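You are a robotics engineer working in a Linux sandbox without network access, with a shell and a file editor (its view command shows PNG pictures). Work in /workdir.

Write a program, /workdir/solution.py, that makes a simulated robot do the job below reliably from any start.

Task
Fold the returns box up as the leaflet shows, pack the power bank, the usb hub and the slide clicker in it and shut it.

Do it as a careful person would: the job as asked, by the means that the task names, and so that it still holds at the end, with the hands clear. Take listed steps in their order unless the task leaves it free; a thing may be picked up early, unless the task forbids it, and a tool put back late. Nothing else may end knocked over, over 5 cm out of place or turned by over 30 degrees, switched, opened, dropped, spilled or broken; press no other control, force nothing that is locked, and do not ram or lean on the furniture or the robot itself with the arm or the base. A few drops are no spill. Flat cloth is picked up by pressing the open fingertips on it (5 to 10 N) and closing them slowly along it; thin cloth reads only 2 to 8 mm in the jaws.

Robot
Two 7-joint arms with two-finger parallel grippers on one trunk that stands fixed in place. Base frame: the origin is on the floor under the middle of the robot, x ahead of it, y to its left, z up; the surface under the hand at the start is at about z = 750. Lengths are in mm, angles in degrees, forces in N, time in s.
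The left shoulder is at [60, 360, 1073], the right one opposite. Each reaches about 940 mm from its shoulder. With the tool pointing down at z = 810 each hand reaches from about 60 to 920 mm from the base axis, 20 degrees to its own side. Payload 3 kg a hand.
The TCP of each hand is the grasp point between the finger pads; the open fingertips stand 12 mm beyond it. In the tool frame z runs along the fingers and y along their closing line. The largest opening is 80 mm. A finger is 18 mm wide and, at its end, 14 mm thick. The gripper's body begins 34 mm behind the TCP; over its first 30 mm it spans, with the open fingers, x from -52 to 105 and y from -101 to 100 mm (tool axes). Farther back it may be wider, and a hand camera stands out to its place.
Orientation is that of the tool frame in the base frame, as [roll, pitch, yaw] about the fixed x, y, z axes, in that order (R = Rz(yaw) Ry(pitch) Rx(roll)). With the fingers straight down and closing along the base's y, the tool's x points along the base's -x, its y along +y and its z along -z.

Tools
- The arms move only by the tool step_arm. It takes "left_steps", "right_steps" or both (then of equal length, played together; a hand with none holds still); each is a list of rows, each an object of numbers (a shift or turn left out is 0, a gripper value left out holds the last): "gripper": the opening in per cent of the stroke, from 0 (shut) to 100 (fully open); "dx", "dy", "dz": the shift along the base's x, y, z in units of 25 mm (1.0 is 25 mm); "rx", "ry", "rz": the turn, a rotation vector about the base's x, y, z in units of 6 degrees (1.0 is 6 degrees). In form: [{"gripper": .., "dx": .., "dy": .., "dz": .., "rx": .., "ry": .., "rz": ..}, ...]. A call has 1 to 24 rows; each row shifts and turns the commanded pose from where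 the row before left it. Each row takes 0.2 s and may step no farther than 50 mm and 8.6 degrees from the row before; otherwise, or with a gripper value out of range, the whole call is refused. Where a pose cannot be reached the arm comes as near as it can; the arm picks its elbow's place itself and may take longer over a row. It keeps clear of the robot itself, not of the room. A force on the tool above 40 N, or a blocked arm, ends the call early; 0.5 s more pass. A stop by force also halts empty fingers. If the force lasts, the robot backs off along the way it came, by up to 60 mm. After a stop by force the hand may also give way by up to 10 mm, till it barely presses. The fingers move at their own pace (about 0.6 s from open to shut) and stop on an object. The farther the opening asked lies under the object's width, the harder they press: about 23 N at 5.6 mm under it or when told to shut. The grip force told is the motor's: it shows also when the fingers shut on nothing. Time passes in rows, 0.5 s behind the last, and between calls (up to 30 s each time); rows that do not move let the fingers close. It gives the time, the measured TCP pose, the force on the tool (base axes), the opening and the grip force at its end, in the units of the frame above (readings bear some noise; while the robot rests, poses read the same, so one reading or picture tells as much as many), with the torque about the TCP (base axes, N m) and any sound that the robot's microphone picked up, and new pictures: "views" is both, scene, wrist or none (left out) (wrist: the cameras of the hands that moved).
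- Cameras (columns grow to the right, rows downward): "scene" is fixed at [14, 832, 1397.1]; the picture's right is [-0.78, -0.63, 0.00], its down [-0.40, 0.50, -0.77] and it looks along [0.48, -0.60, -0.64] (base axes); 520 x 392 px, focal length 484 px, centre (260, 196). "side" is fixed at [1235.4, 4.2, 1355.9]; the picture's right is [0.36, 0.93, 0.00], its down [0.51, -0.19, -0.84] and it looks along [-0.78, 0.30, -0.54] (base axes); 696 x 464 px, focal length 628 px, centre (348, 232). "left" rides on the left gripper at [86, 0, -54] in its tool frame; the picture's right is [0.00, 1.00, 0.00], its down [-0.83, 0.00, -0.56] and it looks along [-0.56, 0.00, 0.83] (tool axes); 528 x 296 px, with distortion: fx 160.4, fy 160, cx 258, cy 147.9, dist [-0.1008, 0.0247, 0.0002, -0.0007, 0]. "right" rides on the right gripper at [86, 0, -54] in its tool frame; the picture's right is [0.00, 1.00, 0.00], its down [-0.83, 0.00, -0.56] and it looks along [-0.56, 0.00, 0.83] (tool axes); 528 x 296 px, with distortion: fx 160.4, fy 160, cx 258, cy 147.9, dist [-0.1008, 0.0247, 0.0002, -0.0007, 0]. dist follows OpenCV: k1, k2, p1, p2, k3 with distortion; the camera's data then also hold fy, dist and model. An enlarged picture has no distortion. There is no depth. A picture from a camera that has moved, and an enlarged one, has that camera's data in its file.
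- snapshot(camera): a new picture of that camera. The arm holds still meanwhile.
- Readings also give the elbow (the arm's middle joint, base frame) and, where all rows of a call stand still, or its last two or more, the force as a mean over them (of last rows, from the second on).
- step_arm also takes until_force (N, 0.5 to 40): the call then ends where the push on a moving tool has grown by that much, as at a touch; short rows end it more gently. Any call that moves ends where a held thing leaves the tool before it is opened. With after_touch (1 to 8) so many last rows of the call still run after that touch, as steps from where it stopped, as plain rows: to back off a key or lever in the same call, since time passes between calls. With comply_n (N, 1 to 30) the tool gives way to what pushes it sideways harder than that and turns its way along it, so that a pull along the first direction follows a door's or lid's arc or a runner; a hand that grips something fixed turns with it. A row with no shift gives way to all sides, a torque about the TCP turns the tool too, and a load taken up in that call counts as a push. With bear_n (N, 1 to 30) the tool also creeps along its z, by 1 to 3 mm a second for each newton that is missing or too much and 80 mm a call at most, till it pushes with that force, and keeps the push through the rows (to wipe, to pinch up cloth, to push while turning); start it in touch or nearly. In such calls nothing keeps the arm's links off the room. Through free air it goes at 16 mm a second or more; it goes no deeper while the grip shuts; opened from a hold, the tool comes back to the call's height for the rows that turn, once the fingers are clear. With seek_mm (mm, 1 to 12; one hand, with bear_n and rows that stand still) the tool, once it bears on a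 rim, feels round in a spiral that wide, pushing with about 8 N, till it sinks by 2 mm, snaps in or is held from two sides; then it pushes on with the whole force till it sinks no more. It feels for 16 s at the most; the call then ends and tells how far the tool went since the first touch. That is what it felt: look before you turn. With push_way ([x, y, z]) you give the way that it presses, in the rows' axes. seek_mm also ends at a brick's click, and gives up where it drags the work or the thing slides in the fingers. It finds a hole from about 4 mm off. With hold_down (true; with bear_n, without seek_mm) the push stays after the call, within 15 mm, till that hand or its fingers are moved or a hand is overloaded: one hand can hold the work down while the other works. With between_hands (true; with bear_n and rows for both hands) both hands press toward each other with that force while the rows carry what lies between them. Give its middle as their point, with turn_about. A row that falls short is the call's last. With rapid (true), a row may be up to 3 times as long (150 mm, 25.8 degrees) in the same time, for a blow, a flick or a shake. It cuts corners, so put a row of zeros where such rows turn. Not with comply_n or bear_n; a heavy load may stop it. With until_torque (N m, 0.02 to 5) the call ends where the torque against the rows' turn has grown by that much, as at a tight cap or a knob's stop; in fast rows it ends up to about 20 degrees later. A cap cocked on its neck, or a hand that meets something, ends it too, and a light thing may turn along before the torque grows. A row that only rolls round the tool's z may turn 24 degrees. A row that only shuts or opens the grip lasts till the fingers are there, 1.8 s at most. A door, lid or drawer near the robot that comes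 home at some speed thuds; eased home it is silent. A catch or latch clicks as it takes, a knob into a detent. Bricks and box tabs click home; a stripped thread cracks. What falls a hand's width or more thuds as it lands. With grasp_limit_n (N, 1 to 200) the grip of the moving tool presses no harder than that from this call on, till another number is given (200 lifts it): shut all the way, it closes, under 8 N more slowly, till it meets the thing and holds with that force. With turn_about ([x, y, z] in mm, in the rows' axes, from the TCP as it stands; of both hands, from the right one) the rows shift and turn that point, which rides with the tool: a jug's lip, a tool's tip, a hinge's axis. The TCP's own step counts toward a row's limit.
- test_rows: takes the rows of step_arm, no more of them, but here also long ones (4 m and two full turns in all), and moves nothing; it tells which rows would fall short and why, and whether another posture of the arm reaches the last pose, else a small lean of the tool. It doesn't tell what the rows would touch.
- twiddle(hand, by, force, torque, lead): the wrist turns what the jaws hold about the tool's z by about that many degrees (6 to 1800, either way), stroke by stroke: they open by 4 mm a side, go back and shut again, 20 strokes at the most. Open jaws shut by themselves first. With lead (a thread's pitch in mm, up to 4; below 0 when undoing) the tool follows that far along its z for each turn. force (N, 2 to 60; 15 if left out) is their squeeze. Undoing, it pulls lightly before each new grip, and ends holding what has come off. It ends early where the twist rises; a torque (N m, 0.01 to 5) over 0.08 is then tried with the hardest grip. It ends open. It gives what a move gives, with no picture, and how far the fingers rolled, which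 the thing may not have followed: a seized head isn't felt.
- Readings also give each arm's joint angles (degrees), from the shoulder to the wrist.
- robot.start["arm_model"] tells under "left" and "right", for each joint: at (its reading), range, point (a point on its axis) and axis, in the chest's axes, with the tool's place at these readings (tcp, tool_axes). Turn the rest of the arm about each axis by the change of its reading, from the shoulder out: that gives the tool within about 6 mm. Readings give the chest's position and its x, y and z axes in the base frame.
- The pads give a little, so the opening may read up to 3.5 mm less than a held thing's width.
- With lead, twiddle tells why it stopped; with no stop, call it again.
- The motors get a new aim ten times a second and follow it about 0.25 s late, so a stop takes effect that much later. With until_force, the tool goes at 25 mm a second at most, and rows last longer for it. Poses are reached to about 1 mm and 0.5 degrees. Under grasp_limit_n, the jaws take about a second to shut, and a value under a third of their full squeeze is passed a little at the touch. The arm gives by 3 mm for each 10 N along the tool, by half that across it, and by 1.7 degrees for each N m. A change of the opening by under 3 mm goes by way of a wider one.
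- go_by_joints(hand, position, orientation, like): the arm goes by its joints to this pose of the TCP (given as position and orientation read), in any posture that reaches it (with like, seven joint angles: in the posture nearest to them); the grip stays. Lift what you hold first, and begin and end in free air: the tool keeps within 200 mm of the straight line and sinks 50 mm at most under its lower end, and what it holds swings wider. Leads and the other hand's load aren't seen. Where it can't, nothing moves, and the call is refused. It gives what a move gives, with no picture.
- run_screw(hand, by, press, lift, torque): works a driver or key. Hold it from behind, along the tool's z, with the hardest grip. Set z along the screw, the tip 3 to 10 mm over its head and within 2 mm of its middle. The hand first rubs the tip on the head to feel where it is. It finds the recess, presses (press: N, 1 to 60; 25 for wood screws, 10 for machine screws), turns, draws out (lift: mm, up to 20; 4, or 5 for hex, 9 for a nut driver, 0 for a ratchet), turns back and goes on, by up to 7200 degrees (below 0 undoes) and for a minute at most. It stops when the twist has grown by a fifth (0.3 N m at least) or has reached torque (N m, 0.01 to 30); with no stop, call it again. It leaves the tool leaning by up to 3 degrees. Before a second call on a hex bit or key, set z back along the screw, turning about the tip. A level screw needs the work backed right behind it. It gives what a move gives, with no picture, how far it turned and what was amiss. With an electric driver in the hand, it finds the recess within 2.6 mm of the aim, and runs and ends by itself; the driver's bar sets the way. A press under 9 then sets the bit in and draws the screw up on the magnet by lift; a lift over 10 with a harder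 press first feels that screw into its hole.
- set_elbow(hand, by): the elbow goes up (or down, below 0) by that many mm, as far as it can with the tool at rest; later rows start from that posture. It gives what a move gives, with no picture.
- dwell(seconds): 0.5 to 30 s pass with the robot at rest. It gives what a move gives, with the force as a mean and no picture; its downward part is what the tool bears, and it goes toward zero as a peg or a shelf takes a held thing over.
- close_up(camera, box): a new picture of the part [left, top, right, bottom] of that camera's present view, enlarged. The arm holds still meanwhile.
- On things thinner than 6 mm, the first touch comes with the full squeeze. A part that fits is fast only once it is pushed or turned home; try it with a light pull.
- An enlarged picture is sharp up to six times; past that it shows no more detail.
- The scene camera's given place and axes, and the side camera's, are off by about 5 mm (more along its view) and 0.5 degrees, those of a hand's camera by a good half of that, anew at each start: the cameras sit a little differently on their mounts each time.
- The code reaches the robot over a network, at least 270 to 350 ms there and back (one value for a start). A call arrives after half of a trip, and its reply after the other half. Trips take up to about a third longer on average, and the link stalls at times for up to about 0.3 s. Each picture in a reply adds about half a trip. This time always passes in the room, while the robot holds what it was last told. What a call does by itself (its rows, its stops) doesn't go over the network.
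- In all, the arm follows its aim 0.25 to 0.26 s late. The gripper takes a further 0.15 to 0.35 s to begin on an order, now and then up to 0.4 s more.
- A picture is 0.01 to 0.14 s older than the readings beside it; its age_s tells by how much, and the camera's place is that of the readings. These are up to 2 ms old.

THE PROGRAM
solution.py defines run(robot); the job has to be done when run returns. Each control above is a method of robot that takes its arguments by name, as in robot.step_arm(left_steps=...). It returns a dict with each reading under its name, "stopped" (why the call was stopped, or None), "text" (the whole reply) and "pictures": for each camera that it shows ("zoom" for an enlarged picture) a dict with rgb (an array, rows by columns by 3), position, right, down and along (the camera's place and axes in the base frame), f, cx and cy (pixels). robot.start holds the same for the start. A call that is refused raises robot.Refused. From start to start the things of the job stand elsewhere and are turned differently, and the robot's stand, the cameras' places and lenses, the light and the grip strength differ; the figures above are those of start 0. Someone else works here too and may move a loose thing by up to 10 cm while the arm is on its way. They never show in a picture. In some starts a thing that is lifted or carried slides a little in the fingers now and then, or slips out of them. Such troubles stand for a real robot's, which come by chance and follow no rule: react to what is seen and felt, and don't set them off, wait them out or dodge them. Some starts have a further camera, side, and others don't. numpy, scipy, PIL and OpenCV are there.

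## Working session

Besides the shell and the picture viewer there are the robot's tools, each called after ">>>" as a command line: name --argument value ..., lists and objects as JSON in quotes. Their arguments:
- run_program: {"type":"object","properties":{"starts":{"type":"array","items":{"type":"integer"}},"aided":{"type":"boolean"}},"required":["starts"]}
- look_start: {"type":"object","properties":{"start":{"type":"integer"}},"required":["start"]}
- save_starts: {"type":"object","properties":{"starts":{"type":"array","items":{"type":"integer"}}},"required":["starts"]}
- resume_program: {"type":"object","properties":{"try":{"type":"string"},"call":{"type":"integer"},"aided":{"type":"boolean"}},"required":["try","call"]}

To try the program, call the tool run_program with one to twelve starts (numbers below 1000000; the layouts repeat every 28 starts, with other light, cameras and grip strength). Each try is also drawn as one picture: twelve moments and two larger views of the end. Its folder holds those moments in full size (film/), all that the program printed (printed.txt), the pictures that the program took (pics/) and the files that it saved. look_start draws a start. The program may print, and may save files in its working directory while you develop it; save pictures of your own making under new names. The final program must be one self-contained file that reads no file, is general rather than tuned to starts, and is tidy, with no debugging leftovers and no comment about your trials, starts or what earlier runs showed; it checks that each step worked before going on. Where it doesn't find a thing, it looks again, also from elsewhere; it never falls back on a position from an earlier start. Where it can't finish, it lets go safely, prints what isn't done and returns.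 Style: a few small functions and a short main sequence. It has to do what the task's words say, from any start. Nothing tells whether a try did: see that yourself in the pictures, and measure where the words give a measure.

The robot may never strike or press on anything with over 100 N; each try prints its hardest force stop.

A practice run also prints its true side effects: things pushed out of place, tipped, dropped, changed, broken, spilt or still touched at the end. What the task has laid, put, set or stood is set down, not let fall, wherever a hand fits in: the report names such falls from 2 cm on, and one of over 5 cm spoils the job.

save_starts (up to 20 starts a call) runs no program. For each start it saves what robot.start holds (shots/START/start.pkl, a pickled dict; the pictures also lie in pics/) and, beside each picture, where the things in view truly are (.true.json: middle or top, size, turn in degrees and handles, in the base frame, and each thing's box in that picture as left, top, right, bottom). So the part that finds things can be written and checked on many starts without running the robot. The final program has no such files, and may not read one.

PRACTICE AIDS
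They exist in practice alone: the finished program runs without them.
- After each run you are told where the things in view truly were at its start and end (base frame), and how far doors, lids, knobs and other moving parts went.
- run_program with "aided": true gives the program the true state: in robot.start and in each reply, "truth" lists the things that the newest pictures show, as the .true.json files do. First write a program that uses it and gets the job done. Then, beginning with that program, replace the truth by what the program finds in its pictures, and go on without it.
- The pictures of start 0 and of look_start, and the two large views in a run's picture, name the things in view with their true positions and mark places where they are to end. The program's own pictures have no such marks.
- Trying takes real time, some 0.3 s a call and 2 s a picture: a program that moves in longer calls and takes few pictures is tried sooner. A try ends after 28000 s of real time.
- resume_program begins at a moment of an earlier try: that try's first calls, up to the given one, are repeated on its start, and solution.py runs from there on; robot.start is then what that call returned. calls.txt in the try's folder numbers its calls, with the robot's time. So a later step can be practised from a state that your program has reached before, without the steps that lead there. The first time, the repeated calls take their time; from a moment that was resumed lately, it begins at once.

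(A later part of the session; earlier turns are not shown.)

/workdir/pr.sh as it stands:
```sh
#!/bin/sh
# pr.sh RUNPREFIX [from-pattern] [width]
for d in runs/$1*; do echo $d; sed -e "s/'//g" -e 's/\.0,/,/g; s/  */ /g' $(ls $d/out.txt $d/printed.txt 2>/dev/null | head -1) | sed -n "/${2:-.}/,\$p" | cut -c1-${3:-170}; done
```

>>> run_program --starts '[9,7,0,3,14,22]' --aided true

```text
start 9: the program ran to its end; ended at 1214 s after 438 calls; force stops 0; side effects: none; picture: runs/077_start9/film.png
truly, at the start (base frame, mm): returns box middle [448.0, 176.0, 751.0], turned 24.0 degrees; power bank middle [367.0, -133.0, 760.0], turned 86.0 degrees; returns box inside top [447.0, 177.0, 753.0], turned 24.0 degrees; usb hub middle [468.0, -219.0, 759.0], turned -77.0 degrees; slide clicker middle [584.0, -98.0, 760.0], turned -168.0 degrees; returns box right side middle [564.0, 228.0, 751.0], turned to 0.0 degrees (shut 90.0, open 0.0); returns box right back ear middle [521.0, 321.0, 751.0], turned to 0.0 degrees (shut 90.0, open 0.0); returns box back wall middle [406.0, 269.0, 751.0], turned to -0.0 degrees (shut 90.0, open 0.0); returns box right front ear middle [606.0, 135.0, 751.0], turned to -0.0 degrees (shut 90.0, open 0.0); returns box front wall middle [490.0, 83.0, 751.0], turned to -0.0 degrees (shut 90.0, open 0.0); returns box right lid wing middle [470.0, 408.0, 751.0], turned to 0.0 degrees (shut 90.0, open 0.0); returns box inner wall middle [514.0, 31.0, 751.0], turned to -0.0 degrees (shut 90.0, open 0.0); returns box wall top middle [502.0, 56.0, 751.0], turned to -0.0 degrees (shut 90.0, open 0.0); returns box lid middle [365.0, 357.0, 751.0], turned to -0.0 degrees (shut 90.0, open 0.0); returns box left side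 middle [332.0, 123.0, 751.0], turned to 0.0 degrees (shut 90.0, open 0.0); returns box left front ear middle [375.0, 30.0, 751.0], turned to -0.0 degrees (shut 90.0, open 0.0)
truly, at the end (base frame, mm): returns box middle [381.0, 5.0, 797.0], turned -4.0 degrees; power bank middle [380.0, -330.0, 760.0], turned -180.0 degrees; returns box inside top [381.0, 7.0, 797.0], turned -4.0 degrees; usb hub middle [470.0, -329.0, 759.0], turned -90.0 degrees; slide clicker middle [562.0, -329.0, 760.0], turned 180.0 degrees; returns box wall top middle [379.0, -24.0, 882.0], turned to 86.7 degrees (shut 90.0, open 0.0); returns box right front ear middle [450.0, -44.0, 861.0], turned to 89.6 degrees (shut 90.0, open 0.0); returns box front wall middle [378.0, -42.0, 863.0], turned to 89.4 degrees (shut 90.0, open 0.0); returns box inner wall middle [378.0, -35.0, 859.0], turned to 92.5 degrees (shut 90.0, open 0.0); returns box left front ear middle [306.0, -34.0, 861.0], turned to 89.6 degrees (shut 90.0, open 0.0)
truly, parts that move: returns box right side turns from 90 (shut) to 0 (open) degrees: 0 at the start, 0 to 152.3 on the way, 89.9 at the end; returns box right back ear turns from 90 (shut) to 0 (open) degrees: 0 at the start, -50.6 to 150 on the way, 88.5 at the end; returns box back wall turns from 90 (shut) to 0 (open) degrees: -0 at the start, -0.7 to 42 on the way, 36.2 at the end; returns box right front ear turns from 90 (shut) to 0 (open) degrees: -0 at the start, -50.7 to 150.7 on the way, 89.6 at the end; returns box front wall turns from 90 (shut) to 0 (open) degrees: -0 at the start, -2.4 to 90.5 on the way, 89.4 at the end; returns box right lid wing turns from 90 (shut) to 0 (open) degrees: 0 at the start, -0.1 to 101.1 on the way, 56.9 at the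 end; returns box inner wall turns from 90 (shut) to 0 (open) degrees: -0 at the start, -0 to 111.8 on the way, 92.5 at the end; returns box wall top turns from 90 (shut) to 0 (open) degrees: -0 at the start, -0.2 to 98.1 on the way, 86.7 at the end
fold_near_wing: right hand out of reach, approached as far as the arm can: row 18 (row 18: the arm would meet the other arm; short
fold_near_wing: right hand out of reach, approached as far as the arm can: row 17 (row 17: the arm would meet the other arm; short
fold_near_wing: right hand out of reach, approached as far as the arm can: row 17 (row 17: the arm would meet the other arm; short
fold_up: fold near wing did not work
Not done: the box is not folded up, not packed, not shut.

start 7: the program ran to its end; ended at 1069 s after 373 calls; force stops 0; side effects: none; picture: runs/077_start7/film.png
truly, at the start (base frame, mm): returns box middle [705.0, 333.0, 751.0], turned -4.0 degrees; power bank middle [700.0, 49.0, 760.0], turned 137.0 degrees; returns box inside top [705.0, 335.0, 753.0], turned -4.0 degrees; usb hub middle [683.0, -108.0, 759.0], turned 33.0 degrees; slide clicker middle [798.0, -98.0, 760.0], turned 151.0 degrees; returns box left back ear middle [586.0, 444.0, 751.0], turned to 0.0 degrees (shut 90.0, open 0.0); returns box left side middle [578.0, 343.0, 751.0], turned to 0.0 degrees (shut 90.0, open 0.0); returns box left lid wing middle [604.0, 544.0, 751.0], turned to 0.0 degrees (shut 90.0, open 0.0); returns box back wall middle [713.0, 435.0, 751.0], turned to -0.0 degrees (shut 90.0, open 0.0); returns box left front ear middle [570.0, 241.0, 751.0], turned to -0.0 degrees (shut 90.0, open 0.0); returns box lid middle [720.0, 532.0, 751.0], turned to 0.0 degrees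 (shut 90.0, open 0.0); returns box front wall middle [697.0, 231.0, 751.0], turned to -0.0 degrees (shut 90.0, open 0.0); returns box lid flap middle [727.0, 624.0, 751.0], turned to 0.0 degrees (shut 90.0, open 0.0); returns box wall top middle [695.0, 202.0, 751.0], turned to -0.0 degrees (shut 90.0, open 0.0); returns box inner wall middle [692.0, 174.0, 751.0], turned to -0.0 degrees (shut 90.0, open 0.0); returns box right back ear middle [839.0, 425.0, 751.0], turned to 0.0 degrees (shut 90.0, open 0.0)
truly, at the end (base frame, mm): returns box middle [562.0, 25.0, 752.0], turned -1.0 degrees; power bank middle [623.0, -330.0, 760.0], turned -180.0 degrees; returns box inside top [562.0, 26.0, 753.0], turned -1.0 degrees; usb hub middle [534.0, -329.0, 759.0], turned 90.0 degrees; slide clicker middle [711.0, -331.0, 760.0], turned 180.0 degrees
truly, parts that move: returns box left back ear turns from 90 (shut) to 0 (open) degrees: 0 at the start, -34.7 to 150.6 on the way, 89.1 at the end; returns box left side turns from 90 (shut) to 0 (open) degrees: 0 at the start, 0 to 148.3 on the way, 90.2 at the end; returns box left lid wing turns from 90 (shut) to 0 (open) degrees: 0 at the start, 0 to 0.2 on the way, 0.2 at the end; returns box back wall turns from 90 (shut) to 0 (open) degrees: -0 at the start, -1.4 to 7.8 on the way, -0.3 at the end; returns box left front ear turns from 90 (shut) to 0 (open) degrees: -0 at the start, -34.8 to 151 on the way, 89.6 at the end; returns box lid turns from 90 (shut) to 0 (open) degrees: 0 at the start, -0.1 to 4.1 on the way, 0.2 at the end; returns box front wall turns from 90 (shut) to 0 (open) degrees: -0 at the start, -1.7 to 90.5 on the way, 89.4 at the end; returns box lid flap turns from 90 (shut) to 0 (open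) degrees: 0 at the start, 0 to 43.4 on the way, 22.8 at the end
fold_up: raise back did not work
Not done: the box is not folded up, not packed, not shut.

start 0: the program ran to its end; ended at 1270 s after 485 calls; force stops 2, the hardest at 40 N; side effects: none; picture: runs/077_start0/film.png
truly, at the start (base frame, mm): returns box middle [491.0, 329.0, 751.0], turned -21.0 degrees; power bank middle [508.0, 2.0, 760.0], turned -39.0 degrees; returns box inside top [491.0, 331.0, 753.0], turned -21.0 degrees; usb hub middle [661.0, 117.0, 759.0], turned 81.0 degrees; slide clicker middle [629.0, 3.0, 760.0], turned -115.0 degrees; returns box left side middle [372.0, 376.0, 751.0], turned to 0.0 degrees (shut 90.0, open 0.0); returns box left back ear middle [410.0, 471.0, 751.0], turned to 0.0 degrees (shut 90.0, open 0.0); returns box back wall middle [528.0, 425.0, 751.0], turned to -0.0 degrees (shut 90.0, open 0.0); returns box left front ear middle [335.0, 281.0, 751.0], turned to -0.0 degrees (shut 90.0, open 0.0); returns box left lid wing middle [456.0, 560.0, 751.0], turned to 0.0 degrees (shut 90.0, open 0.0); returns box lid middle [564.0, 515.0, 751.0], turned to 0.0 degrees (shut 90.0, open 0.0); returns box front wall middle [453.0, 234.0, 751.0], turned to -0.0 degrees (shut 90.0, open 0.0); returns box right front ear middle [571.0, 188.0, 751.0], turned to -0.0 degrees (shut 90.0, open 0.0); returns box wall top middle [443.0, 207.0, 751.0], turned to -0.0 degrees (shut 90.0, open 0.0); returns box inner wall middle [432.0, 181.0, 751.0], turned to -0.0 degrees (shut 90.0, open 0.0); returns box right side middle [609.0, 283.0, 751.0], turned to 0.0 degrees (shut 90.0, open 0.0)
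truly, at the end (base frame, mm): returns box middle [426.0, -57.0, 751.0], turned -1.0 degrees; power bank middle [381.0, -323.0, 760.0], turned 0.0 degrees; returns box inside top [426.0, -55.0, 753.0], turned -1.0 degrees; usb hub middle [560.0, -323.0, 759.0], turned 90.0 degrees; slide clicker middle [470.0, -325.0, 760.0], turned 0.0 degrees; returns box wall top middle [425.0, -131.0, 803.0], turned to 86.2 degrees (shut 90.0, open 0.0)
truly, parts that move: returns box left side turns from 90 (shut) to 0 (open) degrees: 0 at the start, 0 to 148.5 on the way, 89.6 at the end; returns box left back ear turns from 90 (shut) to 0 (open) degrees: 0 at the start, -35.8 to 151.5 on the way, 88.6 at the end; returns box back wall turns from 90 (shut) to 0 (open) degrees: -0 at the start, -1 to 7.7 on the way, 3.5 at the end; returns box left front ear turns from 90 (shut) to 0 (open) degrees: -0 at the start, -35.9 to 151.3 on the way, 89.6 at the end; returns box left lid wing turns from 90 (shut) to 0 (open) degrees: 0 at the start, 0 to 0.5 on the way, 0.5 at the end; returns box lid turns from 90 (shut) to 0 (open) degrees: 0 at the start, -0.1 to 3.8 on the way, 0.8 at the end; returns box front wall turns from 90 (shut) to 0 (open) degrees: -0 at the start, -1.9 to 90.5 on the way, 89.4 at the end; returns box right front ear turns from 90 (shut) to 0 (open) degrees: -0 at the start, -53.5 to 150.8 on the way, 89.6 at the end
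roll_front: stopped in row 2 (left hand): the force on the tool passed its limit at 40 N (the readings are from after the stop); t
raise_back: stopped in row 15 (right hand): the force on the tool passed its limit at 40 N (the readings are from after the stop);
fold_up: raise back did not work
Not done: the box is not folded up, not packed, not shut.

start 3: the program ran to its end; ended at 1039 s after 364 calls; force stops 1, the hardest at 40 N; side effects: none; picture: runs/077_start3/film.png
truly, at the start (base frame, mm): returns box middle [518.0, 137.0, 751.0], turned -8.0 degrees; power bank middle [324.0, -186.0, 760.0], turned -174.0 degrees; returns box inside top [518.0, 139.0, 753.0], turned -8.0 degrees; usb hub middle [484.0, -183.0, 759.0], turned 43.0 degrees; slide clicker middle [394.0, -232.0, 760.0], turned -12.0 degrees; returns box back wall middle [533.0, 239.0, 751.0], turned to -0.0 degrees (shut 90.0, open 0.0); returns box right back ear middle [658.0, 220.0, 751.0], turned to 0.0 degrees (shut 90.0, open 0.0); returns box lid middle [547.0, 335.0, 751.0], turned to 0.0 degrees (shut 90.0, open 0.0); returns box right side middle [644.0, 119.0, 751.0], turned to 0.0 degrees (shut 90.0, open 0.0); returns box left back ear middle [407.0, 257.0, 751.0], turned to 0.0 degrees (shut 90.0, open 0.0); returns box right lid wing middle [663.0, 321.0, 751.0], turned to 0.0 degrees (shut 90.0, open 0.0); returns box inner wall middle [495.0, -20.0, 751.0], turned to -0.0 degrees (shut 90.0, open 0.0); returns box left side middle [392.0, 156.0, 751.0], turned to 0.0 degrees (shut 90.0, open 0.0); returns box left lid wing middle [432.0, 355.0, 751.0], turned to 0.0 degrees (shut 90.0, open 0.0); returns box front wall middle [503.0,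 36.0, 751.0], turned to -0.0 degrees (shut 90.0, open 0.0); leaflet middle [844.0, 226.0, 883.0], turned -109.0 degrees
truly, at the end (base frame, mm): returns box middle [377.0, -45.0, 752.0], turned 0.0 degrees; returns box inside top [377.0, -43.0, 753.0], turned 0.0 degrees; usb hub middle [571.0, -331.0, 759.0], turned 91.0 degrees; slide clicker middle [382.0, -329.0, 760.0], turned 1.0 degrees; returns box wall top middle [376.0, -119.0, 803.0], turned to 86.7 degrees (shut 90.0, open 0.0)
truly, parts that move: returns box back wall turns from 90 (shut) to 0 (open) degrees: -0 at the start, -1.5 to 7.6 on the way, -0.1 at the end; returns box right back ear turns from 90 (shut) to 0 (open) degrees: 0 at the start, -45.7 to 151 on the way, 89.4 at the end; returns box lid turns from 90 (shut) to 0 (open) degrees: 0 at the start, -0.1 to 2.7 on the way, 0.1 at the end; returns box right side turns from 90 (shut) to 0 (open) degrees: 0 at the start, 0 to 151 on the way, 89.9 at the end; returns box left back ear turns from 90 (shut) to 0 (open) degrees: 0 at the start, -44.9 to 150.9 on the way, 89.4 at the end; returns box right lid wing turns from 90 (shut) to 0 (open) degrees: 0 at the start, -0.1 to 38.1 on the way, 16.3 at the end; returns box inner wall turns from 90 (shut) to 0 (open) degrees: -0 at the start, -0 to 110.9 on the way, 92.5 at the end; returns box left side turns from 90 (shut) to 0 (open) degrees: 0 at the start, 0 to 150.8 on the way, 89.9 at the end
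slide_blank: stopped in row 6 (left hand): the force on the tool passed its limit at 40 N (the readings are from after the stop); 
fold_up: raise back did not work
Not done: the box is not folded up, not packed, not shut.

start 14: the program ran to its end; ended at 930 s after 311 calls; force stops 0; side effects: none; picture: runs/077_start14/film.png
truly, at the start (base frame, mm): returns box middle [505.0, 108.0, 751.0], turned 11.0 degrees; power bank middle [454.0, -147.0, 760.0], turned -142.0 degrees; returns box inside top [505.0, 110.0, 753.0], turned 11.0 degrees; usb hub middle [564.0, -146.0, 759.0], turned 77.0 degrees; slide clicker middle [574.0, -302.0, 760.0], turned -94.0 degrees; returns box right side middle [630.0, 133.0, 751.0], turned to 0.0 degrees (shut 90.0, open 0.0); returns box right back ear middle [610.0, 233.0, 751.0], turned to 0.0 degrees (shut 90.0, open 0.0); returns box right front ear middle [650.0, 32.0, 751.0], turned to -0.0 degrees (shut 90.0, open 0.0); leaflet middle [941.0, 175.0, 883.0], turned -97.0 degrees; returns box right lid wing middle [580.0, 329.0, 751.0], turned to 0.0 degrees (shut 90.0, open 0.0); returns box back wall middle [485.0, 208.0, 751.0], turned to -0.0 degrees (shut 90.0, open 0.0); returns box front wall middle [525.0, 8.0, 751.0], turned to -0.0 degrees (shut 90.0, open 0.0); returns box lid middle [466.0, 303.0, 751.0], turned to -0.0 degrees (shut 90.0, open 0.0); returns box wall top middle [531.0, -21.0, 751.0], turned to -0.0 degrees (shut 90.0, open 0.0); returns box inner wall middle [537.0, -48.0, 751.0], turned to -0.0 degrees (shut 90.0, open 0.0); returns box left side middle [381.0, 83.0, 751.0], turned to -0.0 degrees (shut 90.0, open 0.0)
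truly, at the end (base frame, mm): returns box middle [491.0, -10.0, 752.0], turned 1.0 degrees; power bank middle [428.0, -331.0, 760.0], turned 180.0 degrees; returns box inside top [491.0, -9.0, 753.0], turned 1.0 degrees; usb hub middle [697.0, -331.0, 759.0], turned 91.0 degrees; slide clicker middle [574.0, -302.0, 760.0], turned -94.0 degrees
truly, parts that move: returns box right side turns from 90 (shut) to 0 (open) degrees: 0 at the start, 0 to 151.5 on the way, 89.9 at the end; returns box right back ear turns from 90 (shut) to 0 (open) degrees: 0 at the start, -47.8 to 150.9 on the way, 89.4 at the end; returns box right front ear turns from 90 (shut) to 0 (open) degrees: -0 at the start, -47.9 to 151.3 on the way, 89.6 at the end; returns box right lid wing turns from 90 (shut) to 0 (open) degrees: 0 at the start, -0.1 to 36.9 on the way, 15.8 at the end; returns box back wall turns from 90 (shut) to 0 (open) degrees: -0 at the start, -0.5 to 7.9 on the way, -0.2 at the end; returns box front wall turns from 90 (shut) to 0 (open) degrees: -0 at the start, -0.3 to 90.5 on the way, 89.4 at the end; returns box lid turns from 90 (shut) to 0 (open) degrees: -0 at the start, -0.1 to 3.5 on the way, 0.1 at the end; returns box wall top turns from 90 (shut) to 0 (open) degrees: -0 at the start, -0.2 to 98 on the way, 87.4 at the end
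fold_up: raise back did not work
Not done: the box is not folded up, not packed, not shut.

start 22: the program ran to its end; ended at 1114 s after 380 calls; force stops 1, the hardest at 40 N; side effects: none; picture: runs/077_start22/film.png
truly, at the start (base frame, mm): returns box middle [627.0, 332.0, 751.0], turned -19.0 degrees; power bank middle [442.0, -60.0, 760.0], turned -13.0 degrees; returns box inside top [628.0, 334.0, 753.0], turned -19.0 degrees; usb hub middle [718.0, 89.0, 759.0], turned -146.0 degrees; slide clicker middle [592.0, -18.0, 760.0], turned 25.0 degrees; returns box left front ear middle [474.0, 276.0, 751.0], turned to -0.0 degrees (shut 90.0, open 0.0); returns box left side middle [507.0, 373.0, 751.0], turned to 0.0 degrees (shut 90.0, open 0.0); returns box left back ear middle [540.0, 469.0, 751.0], turned to 0.0 degrees (shut 90.0, open 0.0); returns box front wall middle [595.0, 235.0, 751.0], turned to -0.0 degrees (shut 90.0, open 0.0); returns box wall top middle [585.0, 208.0, 751.0], turned to -0.0 degrees (shut 90.0, open 0.0); returns box inner wall middle [576.0, 181.0, 751.0], turned to -0.0 degrees (shut 90.0, open 0.0); returns box back wall middle [660.0, 429.0, 751.0], turned to -0.0 degrees (shut 90.0, open 0.0); returns box left lid wing middle [582.0, 561.0, 751.0], turned to 0.0 degrees (shut 90.0, open 0.0); returns box right front ear middle [715.0, 194.0, 751.0], turned to -0.0 degrees (shut 90.0, open 0.0); returns box right side middle [748.0, 291.0, 751.0], turned to 0.0 degrees (shut 90.0, open 0.0); returns box lid middle [691.0, 521.0, 751.0], turned to 0.0 degrees (shut 90.0, open 0.0)
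truly, at the end (base frame, mm): returns box middle [448.0, -19.0, 752.0], turned 1.0 degrees; power bank middle [381.0, -325.0, 760.0], turned 0.0 degrees; returns box inside top [448.0, -18.0, 753.0], turned 1.0 degrees; usb hub middle [560.0, -326.0, 759.0], turned -90.0 degrees; slide clicker middle [471.0, -325.0, 760.0], turned 0.0 degrees
truly, parts that move: returns box left front ear turns from 90 (shut) to 0 (open) degrees: -0 at the start, -57.6 to 151.4 on the way, 89.6 at the end; returns box left side turns from 90 (shut) to 0 (open) degrees: 0 at the start, 0 to 154.4 on the way, 89.9 at the end; returns box left back ear turns from 90 (shut) to 0 (open) degrees: 0 at the start, -57.8 to 150.5 on the way, 89.1 at the end; returns box front wall turns from 90 (shut) to 0 (open) degrees: -0 at the start, -1.7 to 90.5 on the way, 89.4 at the end; returns box wall top turns from 90 (shut) to 0 (open) degrees: -0 at the start, -7.3 to 97.3 on the way, 87.2 at the end; returns box inner wall turns from 90 (shut) to 0 (open) degrees: -0 at the start, -10.2 to 110.9 on the way, 92 at the end; returns box back wall turns from 90 (shut) to 0 (open) degrees: -0 at the start, -0.9 to 7.9 on the way, -0.2 at the end; returns box left lid wing turns from 90 (shut) to 0 (open) degrees: 0 at the start, 0 to 0.4 on the way, 0.4 at the end
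slide_blank: stopped in row 9 (right hand): the force on the tool passed its limit at 40 N (the readings are from after the stop);
roll_front: stopped in row 21 (right hand): the held thing left the tool; the commanded pose is now the measured one
fold_up: raise back did not work
Not done: the box is not folded up, not packed, not shut.
```

```bash
cd /workdir; cat dev/mv.py; ./pr.sh 077_start7 "^seat_tabs" 230; ./pr.sh 077_start9 "^seat_tabs" 230;  ./pr.sh 077_start14 "^seat_tabs" 230
```

```text
import pickle,sys,numpy as np
np.set_printoptions(precision=1,suppress=True,linewidth=200)
M=pickle.load(open(f'runs/{sys.argv[1]}/moves.pkl','rb'))
a,b=int(sys.argv[2]),int(sys.argv[3]); hands=sys.argv[4:] or ['right']
for tag,n,c,args,r,aim in M:
    if a<=n<=b:
        rows={k[0]:len(v) for k,v in args.items() if k.endswith('_steps')}
        print(tag[:10],n,c[:4],rows,{k[:7]:v for k,v in args.items() if k in('until_force','grasp_limit_n','seconds')},round(r['clock'],1),*[(h[0],r[h+'_position'],[round(x) for x in r[h+'_wrist_force']],r[h+'_opening'],round(r[h+'_grasp_force'])) for h in hands],(r['stopped'] or '')[:120])
runs/077_start7
seat_tabs 276 785 [583.3 53.8] 1.1 err [ 1.3 -0.2] fw:90/89 wt:80/86 iw:100/93 clk 2
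slide_tray 287 808 [562.6 54.9] -0.2 err [ 0.6 -0.1] clk 2
raise_flap 306 862 [562.5 56.4] -0.6 err [0.5 0.4] flap:18/18 clk 2
 hold 319 [0.2 0.3 0.3] [-0.3 -0.1 0.4] {back wall: -0.1, lid: 0.1, flap: 18.1, near wing: 0.2, far wing: 14.7} z 752.0
raise_back 326 926 [562.1 48.4] -0.6 err [0.1 0.4] bw:-1/-0 lid:1/0 flap:19/23 clk 2
 errs (lid, array([1.1, 0.6, 0.8])) (back wall, array([ 0.1, 0.5, -0.8])) (wall top, array([0.4, 0.2, 0.2])) bw -1 -0.1 lid 1 0.1 true tilt 0
 hold 340 [0.1 0. 0. ] [-0.6 0.2 -0.5] {back wall: -0.2, lid: 0.1, flap: 22.5, near wing: 0.2, far wing: 14.7} z 752.0
raise_back 347 992 [562.2 37.1] -0.7 err [0.2 0.1] bw:-1/-0 lid:2/0 flap:19/23 clk 2
 errs (lid, array([0.5, 0.2, 0.5])) (back wall, array([ 0.4, 0.2, -1.1])) (wall top, array([0.3, 0.9, 0.2])) bw -1 -0.2 lid 2 0.1 true tilt 0
 hold 361 [ 0.6 0.1 -0.7] [-0.3 0. 0.1] {back wall: -0.3, lid: 0.2, flap: 22.3, near wing: 0.2, far wing: 14.8} z 752.0
raise_back 368 1057 [562.1 24.7] -1.1 err [ 0.1 -0.3] bw:-1/-0 lid:2/0 flap:20/23 clk 2
 errs (lid, array([ 0.8, -0.2, 0.5])) (back wall, array([ 1. , -0.2, -1. ])) (wall top, array([0.7, 0.5, 0.2])) bw -1 -0.3 lid 2 0.2 true tilt 0
fold_up: raise back did not work
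Not done: the box is not folded up, not packed, not shut.
runs/077_start9
seat_tabs 255 722 [397.1 -20. ] 2.2 err [0.1 1. ] fw:90/89 wt:84/87 iw:97/92 clk 2
raise_flap 273 776 [397.6 -19.2] 2.3 err [-0.4 1.8] flap:18/18 clk 2
 hold 285 [-0.5 -0.4 -0.4] [-0.1 -1. 0.5] {back wall: -0, lid: 0, flap: 19.7, near wing: 0.2, far wing: 16.1} z 752.0
raise_back 292 838 [399.2 -26.8] 2.7 err [-0.8 1.2] bw:-1/-0 lid:1/0 flap:17/20 clk 2
 errs (lid, array([-1. , 1.1, 0.3])) (back wall, array([-0.5, 1.2, -0.8])) (wall top, array([-0.4, 1.9, -0. ])) bw -1 -0.0 lid 1 0.0 true tilt 0
 hold 307 [ 0.1 0. -0.6] [ 0.1 0. -0.2] {back wall: 4.3, lid: 4.5, flap: 20.5, near wing: 0.2, far wing: 16.1} z 751.0
raise_back 319 911 [ 403.9 -117.6] 3.9 err [-0.1 2.4] bw:6/4 lid:3/4 flap:9/23 clk 2
 errs (lid, array([-1.4, 1.9, 2.3])) (back wall, array([-0.9, 2.1, 1.3])) (wall top, array([ 0.9, 2.2, -0. ])) bw 6 4.3 lid 3 4.5 true tilt 0
slide_tray 331 936 [378.3 -20.5] 0.3 err [-0.7 1.5] flap:9/23 clk 2
 hold 344 [-0.2 0.7 1.8] [-1.7 -0.2 14.4] {back wall: 3.9, lid: 21, flap: 27, near wing: 0.2, far wing: 16.2} z 751.0
raise_back 351 999 [378.4 -20.8] 0.4 err [-0.6 1.2] bw:39/42 lid:14/8 flap:20/24 clk 2
 errs (lid, array([-1.7, 1.6, -1.1])) (back wall, array([-1.2, 1.7, -1.5])) (wall top, array([-0.1, 1.8, -0. ])) bw 39 42.0 lid 14 8.2 true tilt 0
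rock 363 1028 [378.8 -13.9] 0.3 err [ -0.2 -10.9] base:37/0 lid:7/8 clk 2
 errs (lid, array([ -1.3, 46.8, -81.2])) (back wall, array([-0.8, 5.2, 0.5])) (wall top, array([-0.1, 1.8, -1.9])) bw 37 38.1 lid 7 8.2 true tilt 38
 hold 378 [2.4 0.1 0.6] [-0.9 -2.4 16. ] {back wall: 38.1, lid: 4.2, flap: 23.6, near wing: 0.3, far wing: 101.1} z 807.0
fold_far_wing 385 1085 [378.7 -13.6] 0.5 err [ -0.3 -11.6] base:37/0 fw:58/59 clk 2
 errs (lid, array([-0.9, 5.4, -0.3])) (back wall, array([-1.2, 4.5, 0.5])) (wall top, array([-0.2, 2.1, -1.9])) bw 37 38.1 lid 4 4.1 true tilt 38
fold_near_wing: right hand out of reach, approached as far as the arm can: row 18 (row 18: the arm would meet the other arm; short by 33.0 mm and 0.0 degrees)
fold_near_wing 401 1124 [377.6 -10.1] -1.8 err [ -0.4 -11.1] base:36/0 nw:3/0 clk 2
 errs (lid, array([-0.2, 3.8, -0.3])) (back wall, array([-0.2, 3.9, 0.5])) (wall top, array([ 0.1, 1.9, -2.1])) bw 36 37.1 lid 4 4.1 true tilt 37
fold_near_wing: right hand out of reach, approached as far as the arm can: row 17 (row 17: the arm would meet the other arm; short by 29.0 mm and 0.0 degrees)
fold_near_wing 417 1162 [378.3 -8.3] -2.4 err [ -0.7 -11.3] base:35/0 nw:3/0 clk 2
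 errs (lid, array([-0.4, 3.5, -0.3])) (back wall, array([-0.4, 3.7, 0.5])) (wall top, array([-0.4, 0.8, -1.7])) bw 35 36.6 lid 4 4.1 true tilt 36
fold_near_wing: right hand out of reach, approached as far as the arm can: row 17 (row 17: the arm would meet the other arm; short by 29.0 mm and 0.0 degrees)
fold_near_wing 433 1200 [380. -5.4] -3.7 err [ -1. -10.4] base:35/0 nw:3/0 clk 2
 errs (lid, array([-0.2, 4.2, -0.5])) (back wall, array([0.5, 4.5, 0.5])) (wall top, array([-0.1, 1.7, -2.5])) bw 35 36.2 lid 4 4.1 true tilt 36
fold_up: fold near wing did not work
Not done: the box is not folded up, not packed, not shut.
runs/077_start14
seat_tabs 224 663 [490.6 24.2] 1.6 err [-0.4 0.2] fw:89/89 wt:86/87 iw:94/92 clk 2
raise_flap 242 716 [491.1 24.8] 1.4 err [ 0.1 -0.2] flap:19/18 clk 2
 hold 256 [0.2 0. 0.1] [-0.3 0.2 0. ] {back wall: -0.3, lid: 0.2, flap: 20.1, near wing: 0.2, far wing: 15.7} z 752.0
raise_back 263 783 [490.3 13.5] 1.3 err [-0.7 0.5] bw:0/-0 lid:-0/0 flap:22/23 clk 2
 errs (lid, array([-0.2, 0.6, 0.7])) (back wall, array([-0. , 0.5, -0.4])) (wall top, array([-1.1, 0.8, -0.1])) bw 0 -0.3 lid 0 0.2 true tilt 0
 hold 278 [-0.9 0. 0.3] [ 0.2 0.1 -0.5] {back wall: -0.2, lid: 0.2, flap: 23.5, near wing: 0.2, far wing: 15.8} z 752.0
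raise_back 285 851 [490.6 1.7] 1.3 err [-0.4 0.7] bw:-0/-0 lid:0/0 flap:21/23 clk 2
 errs (lid, array([-0. , -0.2, 0.7])) (back wall, array([ 0.2, -0.2, -0.6])) (wall top, array([-0.7, 0. , -0.1])) bw 0 -0.2 lid 0 0.2 true tilt 0
 hold 299 [0.7 0.6 0.4] [ 0.3 -0.1 -0.2] {back wall: -0.2, lid: 0.1, flap: 23.5, near wing: 0.2, far wing: 15.8} z 752.0
raise_back 306 917 [490.1 -10.2] 1.0 err [-0.9 -0.2] bw:-1/-0 lid:1/0 flap:21/23 clk 2
 errs (lid, array([-0.4, -0. , 0.4])) (back wall, array([-0.7, -0.1, -0.7])) (wall top, array([-0.7, 0.1, -0.1])) bw -1 -0.2 lid 1 0.1 true tilt 0
fold_up: raise back did not work
Not done: the box is not folded up, not packed, not shut.
```

```bash
cd /workdir; python3 dev/mv.py 077_start7 307 325 left right | cut -c1-230; echo; python3 dev/mv.py 077_start9 332 347 left right | cut -c1-230; echo; ./pr.sh 074_start "^seat_tabs" 200 | grep -E "runs|raise_|hold" | head -40; ls runs/074_start9; diff <(sed -n '/^def raise_back/,/^def rock/p' runs/074_start9/solution.py 2>/dev/null) <(sed -n '/^def raise_back/,/^def rock/p' src/c_steps.py)
```

```text
raise_back 307 step {'r': 14} {} 868.1 ('l', [472.1, 427.2, 1147.5], [0, 0, 0], 79.5, 0) ('r', [561.5, -20.6, 824.3], [1, 0, 0], 79.6, 0) 
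raise_back 308 step {'r': 1} {} 869.1 ('l', [472.0, 427.1, 1147.5], [0, 0, 0], 79.5, 0) ('r', [561.9, -20.0, 826.9], [0, 1, 0], 79.6, 0) 
raise_back 309 step {'r': 10} {} 872.0 ('l', [471.8, 427.1, 1147.6], [1, 0, 0], 79.5, 0) ('r', [562.4, -18.3, 819.2], [-2, 0, 6], 79.6, 0) 
raise_back 310 step {'r': 5} {} 873.9 ('l', [471.9, 427.3, 1147.6], [0, 0, 1], 79.5, 0) ('r', [562.5, -17.8, 819.0], [-3, -1, 17], 79.6, 0) 
raise_back 311 step {'l': 14} {} 877.5 ('l', [565.3, 388.9, 776.2], [0, 0, 1], 79.5, 0) ('r', [562.6, -17.9, 819.0], [-2, -1, 16], 79.6, 0) 
raise_back 312 step {'l': 1} {} 878.6 ('l', [566.9, 388.9, 776.6], [0, 0, 0], 79.5, 0) ('r', [562.6, -18.0, 819.0], [-2, 0, 16], 79.6, 0) 
raise_back 313 step {'l': 8} {} 881.0 ('l', [566.2, 380.6, 768.7], [0, 0, 0], 79.5, 0) ('r', [562.6, -18.0, 819.0], [-3, -2, 16], 79.6, 0) 
raise_back 314 step {'l': 13} {'until_f': 3} 883.1 ('l', [565.6, 377.9, 767.5], [0, 1, 0], 79.5, 0) ('r', [562.8, -18.3, 819.3], [1, -1, 1], 79.6, 0) stopped in row 7 (left hand): the force on the tool changed by as much as was as
raise_back 315 step {'l': 24} {} 888.8 ('l', [563.0, 162.1, 977.2], [0, 0, -1], 79.5, 0) ('r', [562.9, -17.8, 818.8], [0, 0, 0], 79.6, 0) 
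raise_back 316 step {'l': 7} {} 891.0 ('l', [563.1, 75.9, 963.4], [1, 0, 0], 79.5, 0) ('r', [562.9, -17.9, 818.9], [0, 0, 0], 79.6, 0) 
raise_back 317 dwel {} {'seconds': 20} 911.9 ('l', [563.0, 75.8, 963.3], [0, 0, 0], 79.5, 0) ('r', [562.9, -17.8, 818.8], [0, 0, 0], 79.6, 0) 
raise_back 320 step {'l': 16} {} 916.9 ('l', [565.6, 313.1, 930.4], [0, 0, 1], 79.5, 0) ('r', [563.2, -18.2, 818.7], [1, -1, 0], 79.6, 0) 
raise_back 321 step {'r': 7, 'l': 7} {} 919.2 ('l', [565.5, 313.3, 999.5], [0, 0, 0], 79.5, 0) ('r', [563.3, -17.8, 849.0], [0, 1, 1], 79.6, 0) 
raise_back 322 step {'l': 17, 'r': 17} {} 923.4 ('l', [475.1, 424.9, 1157.9], [0, 0, 1], 79.5, 0) ('r', [464.4, -240.8, 1182.3], [0, 0, 0], 79.6, 0) 
raise_back 323 go_b {} {} 924.8 ('l', [475.1, 425.2, 1158.0], [0, 0, 0], 79.5, 0) ('r', [464.3, -240.6, 1182.3], [0, 0, -1], 79.6, 0) 
raise_back 324 go_b {} {} 926.2 ('l', [475.1, 424.5, 1158.0], [-1, -2, 1], 79.5, 0) ('r', [464.4, -241.0, 1182.0], [1, 0, -1], 79.6, 0) 

raise_back 332 step {'r': 14} {} 941.5 ('l', [427.6, 419.3, 1155.7], [0, 0, 1], 80.1, 0) ('r', [378.7, -96.4, 825.2], [-1, 0, -1], 79.6, 0) 
raise_back 333 step {'r': 1} {} 942.5 ('l', [427.7, 419.3, 1155.7], [1, 0, 0], 80.1, 0) ('r', [378.3, -96.9, 826.1], [0, 0, 0], 79.6, 0) 
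raise_back 334 step {'r': 10} {} 945.4 ('l', [427.5, 419.3, 1155.7], [0, 0, 0], 80.1, 0) ('r', [378.7, -96.2, 819.0], [-4, -2, 12], 79.6, 0) 
raise_back 335 step {'r': 3} {} 946.8 ('l', [427.4, 419.4, 1155.8], [-1, 0, 1], 80.1, 0) ('r', [378.8, -96.3, 819.0], [-5, 0, 15], 79.6, 0) 
raise_back 336 step {'l': 13} {} 950.3 ('l', [375.4, 306.5, 793.3], [0, 0, 0], 80.1, 0) ('r', [379.0, -96.4, 819.0], [-4, 1, 14], 79.6, 0) 
raise_back 337 step {'l': 1} {} 951.3 ('l', [377.7, 307.7, 795.0], [0, 0, 0], 80.1, 0) ('r', [379.0, -96.4, 819.0], [-4, 0, 16], 79.6, 0) 
raise_back 338 step {'l': 8} {} 953.8 ('l', [378.0, 301.8, 788.2], [0, 0, 0], 80.1, 0) ('r', [379.1, -96.4, 819.0], [-3, -1, 16], 79.6, 0) 
raise_back 339 step {'l': 13} {'until_f': 3} 957.3 ('l', [377.3, 292.2, 784.3], [0, 1, 0], 80.1, 0) ('r', [379.2, -96.4, 819.0], [-3, 0, 16], 79.6, 0) 
raise_back 340 step {'l': 24} {} 963.0 ('l', [378.4, 66.1, 976.6], [-1, 1, 0], 80.1, 0) ('r', [379.6, -96.6, 819.0], [-1, -1, 15], 79.6, 0) 
raise_back 341 step {'l': 5} {} 964.8 ('l', [377.2, 4.2, 967.5], [0, 0, 1], 80.1, 0) ('r', [379.6, -96.3, 819.0], [-2, 0, 15], 79.6, 0) 
raise_back 342 dwel {} {'seconds': 20} 985.6 ('l', [377.2, 4.4, 967.1], [0, 1, 2], 80.1, 0) ('r', [379.8, -96.3, 819.0], [-2, 0, 14], 79.6, 0) 
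raise_back 345 step {'l': 16} {} 990.7 ('l', [377.0, 246.0, 924.7], [0, 0, 0], 80.1, 0) ('r', [379.8, -96.4, 819.0], [0, 0, 14], 79.6, 0) 
raise_back 346 step {'r': 7, 'l': 7} {} 993.0 ('l', [378.1, 245.3, 995.3], [0, 1, 0], 80.1, 0) ('r', [378.6, -96.8, 844.3], [0, 1, 1], 79.6, 0) 
raise_back 347 step {'l': 16, 'r': 16} {} 997.0 ('l', [426.9, 419.4, 1164.7], [0, 0, 0], 80.1, 0) ('r', [426.7, -241.3, 1166.4], [0, 0, -1], 79.6, 0) 

runs/074_start0
raise_flap 279 786 [440.7 0.8] 1.0 err [-0.3 -0.2] flap:18/18 clk 2
raise_back: stopped in row 12 (right hand): the force on the tool passed its limit at 40 N (the readings are from after the stop); the commanded pose is now the measured one
raise_back 294 819 [441.5 -0.5] 1.2 err [-0.5 -0.5] bw:-0/-0 lid:-0/0 clk 2
 hold 307 [1.1 0.9 0.5] [-1.3 -0.9 16.2] {back wall: -0, lid: 17.3, flap: 27, near wing: 0.2, far wing: 15.9} z 752.0
raise_back 314 880 [442. -0.6] 1.2 err [-1. -0.6] bw:46/-0 lid:4/6 clk 2
 hold 341 [ 2.5 0.5 -0.4] [-2.8 -5. 19.1] {back wall: 42.4, lid: 2.6, flap: 23.4, near wing: 0.3, far wing: 102.9} z 808.0
 hold 362 [ 0.8 -1.8 17.1] [-3.1 0.6 0.1] {back wall: 41.5, lid: 2.3, flap: 23.3, near wing: 104.9, far wing: 60.2} z 807.0
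 hold 406 [-2.2 4.5 24.7] [-0.9 -5.2 15.7] {back wall: 38.9, lid: 1.9, flap: 172, near wing: 61.4, far wing: 60.1} z 803.0
runs/074_start7
raise_flap 294 839 [581.8 58.7] 0.5 err [ 1.8 -0.3] flap:17/18 clk 2
 hold 306 [0.4 0.1 2. ] [-0.5 -1.6 15.2] {back wall: -0, lid: 17.6, flap: 27.2, near wing: 0.2, far wing: 15.2} z 751.0
raise_back 313 902 [582.4 57.6] 0.5 err [ 1.4 -0.4] bw:43/44 lid:8/7 clk 2
runs/074_start9
raise_flap 285 811 [396.1 -12.1] 0.8 err [0.1 1.9] flap:18/17 clk 2
 hold 298 [0.9 0.4 0.2] [-1.8 0. 17.2] {back wall: -0, lid: 16.9, flap: 26.9, near wing: 0.2, far wing: 16.2} z 751.0
raise_back 305 874 [396.4 -12. ] 0.9 err [-0.6 2. ] bw:47/44 lid:1/5 clk 2
calls.txt
film
film.png
log.pkl
moves.pkl
out.txt
pics
printed.txt
solution.py
12,14c12,17
<     arms.move(mm=2, rest=1, left=[at(wall, lid, -12), at(wall, lid, 2.5)])
<     rise = np.r_[0.3, 0.8, 1.5, 2.5, 4, 6, 9:90 - wall:4]
<     arms.move(rest=2, left=[at(wall + a, max(lid, min(a, 9)), max(0, 2.5 - a / 20)) for a in rise] + [at(90, 14), at(90, 20)])
---
>     arms.move(mm=2, rest=1, left=[at(wall, lid, -12), at(wall, lid, -5)])
>     arms.move(mm=0.8, until=3, left=at(wall, lid, 5))
>     touch = (at(wall, lid).point - arms.pose("left").point) @ box.axes[:, 1]
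>     rise = [at(wall + a, max(lid, min(a, 9)), touch + np.interp(a, [0, 4, 20, 60], [0.5, 2.5, 2.5, 0]))
>             for a in np.r_[0.3, 0.8, 1.5, 2.5, 4, 6, 9:90 - wall:4]]
>     arms.move(rest=2, left=rise + [at(90, 14), at(90, 22)])
20c23
< def rock(arms, box, tilt):
---
> def rock(arms, box):
```

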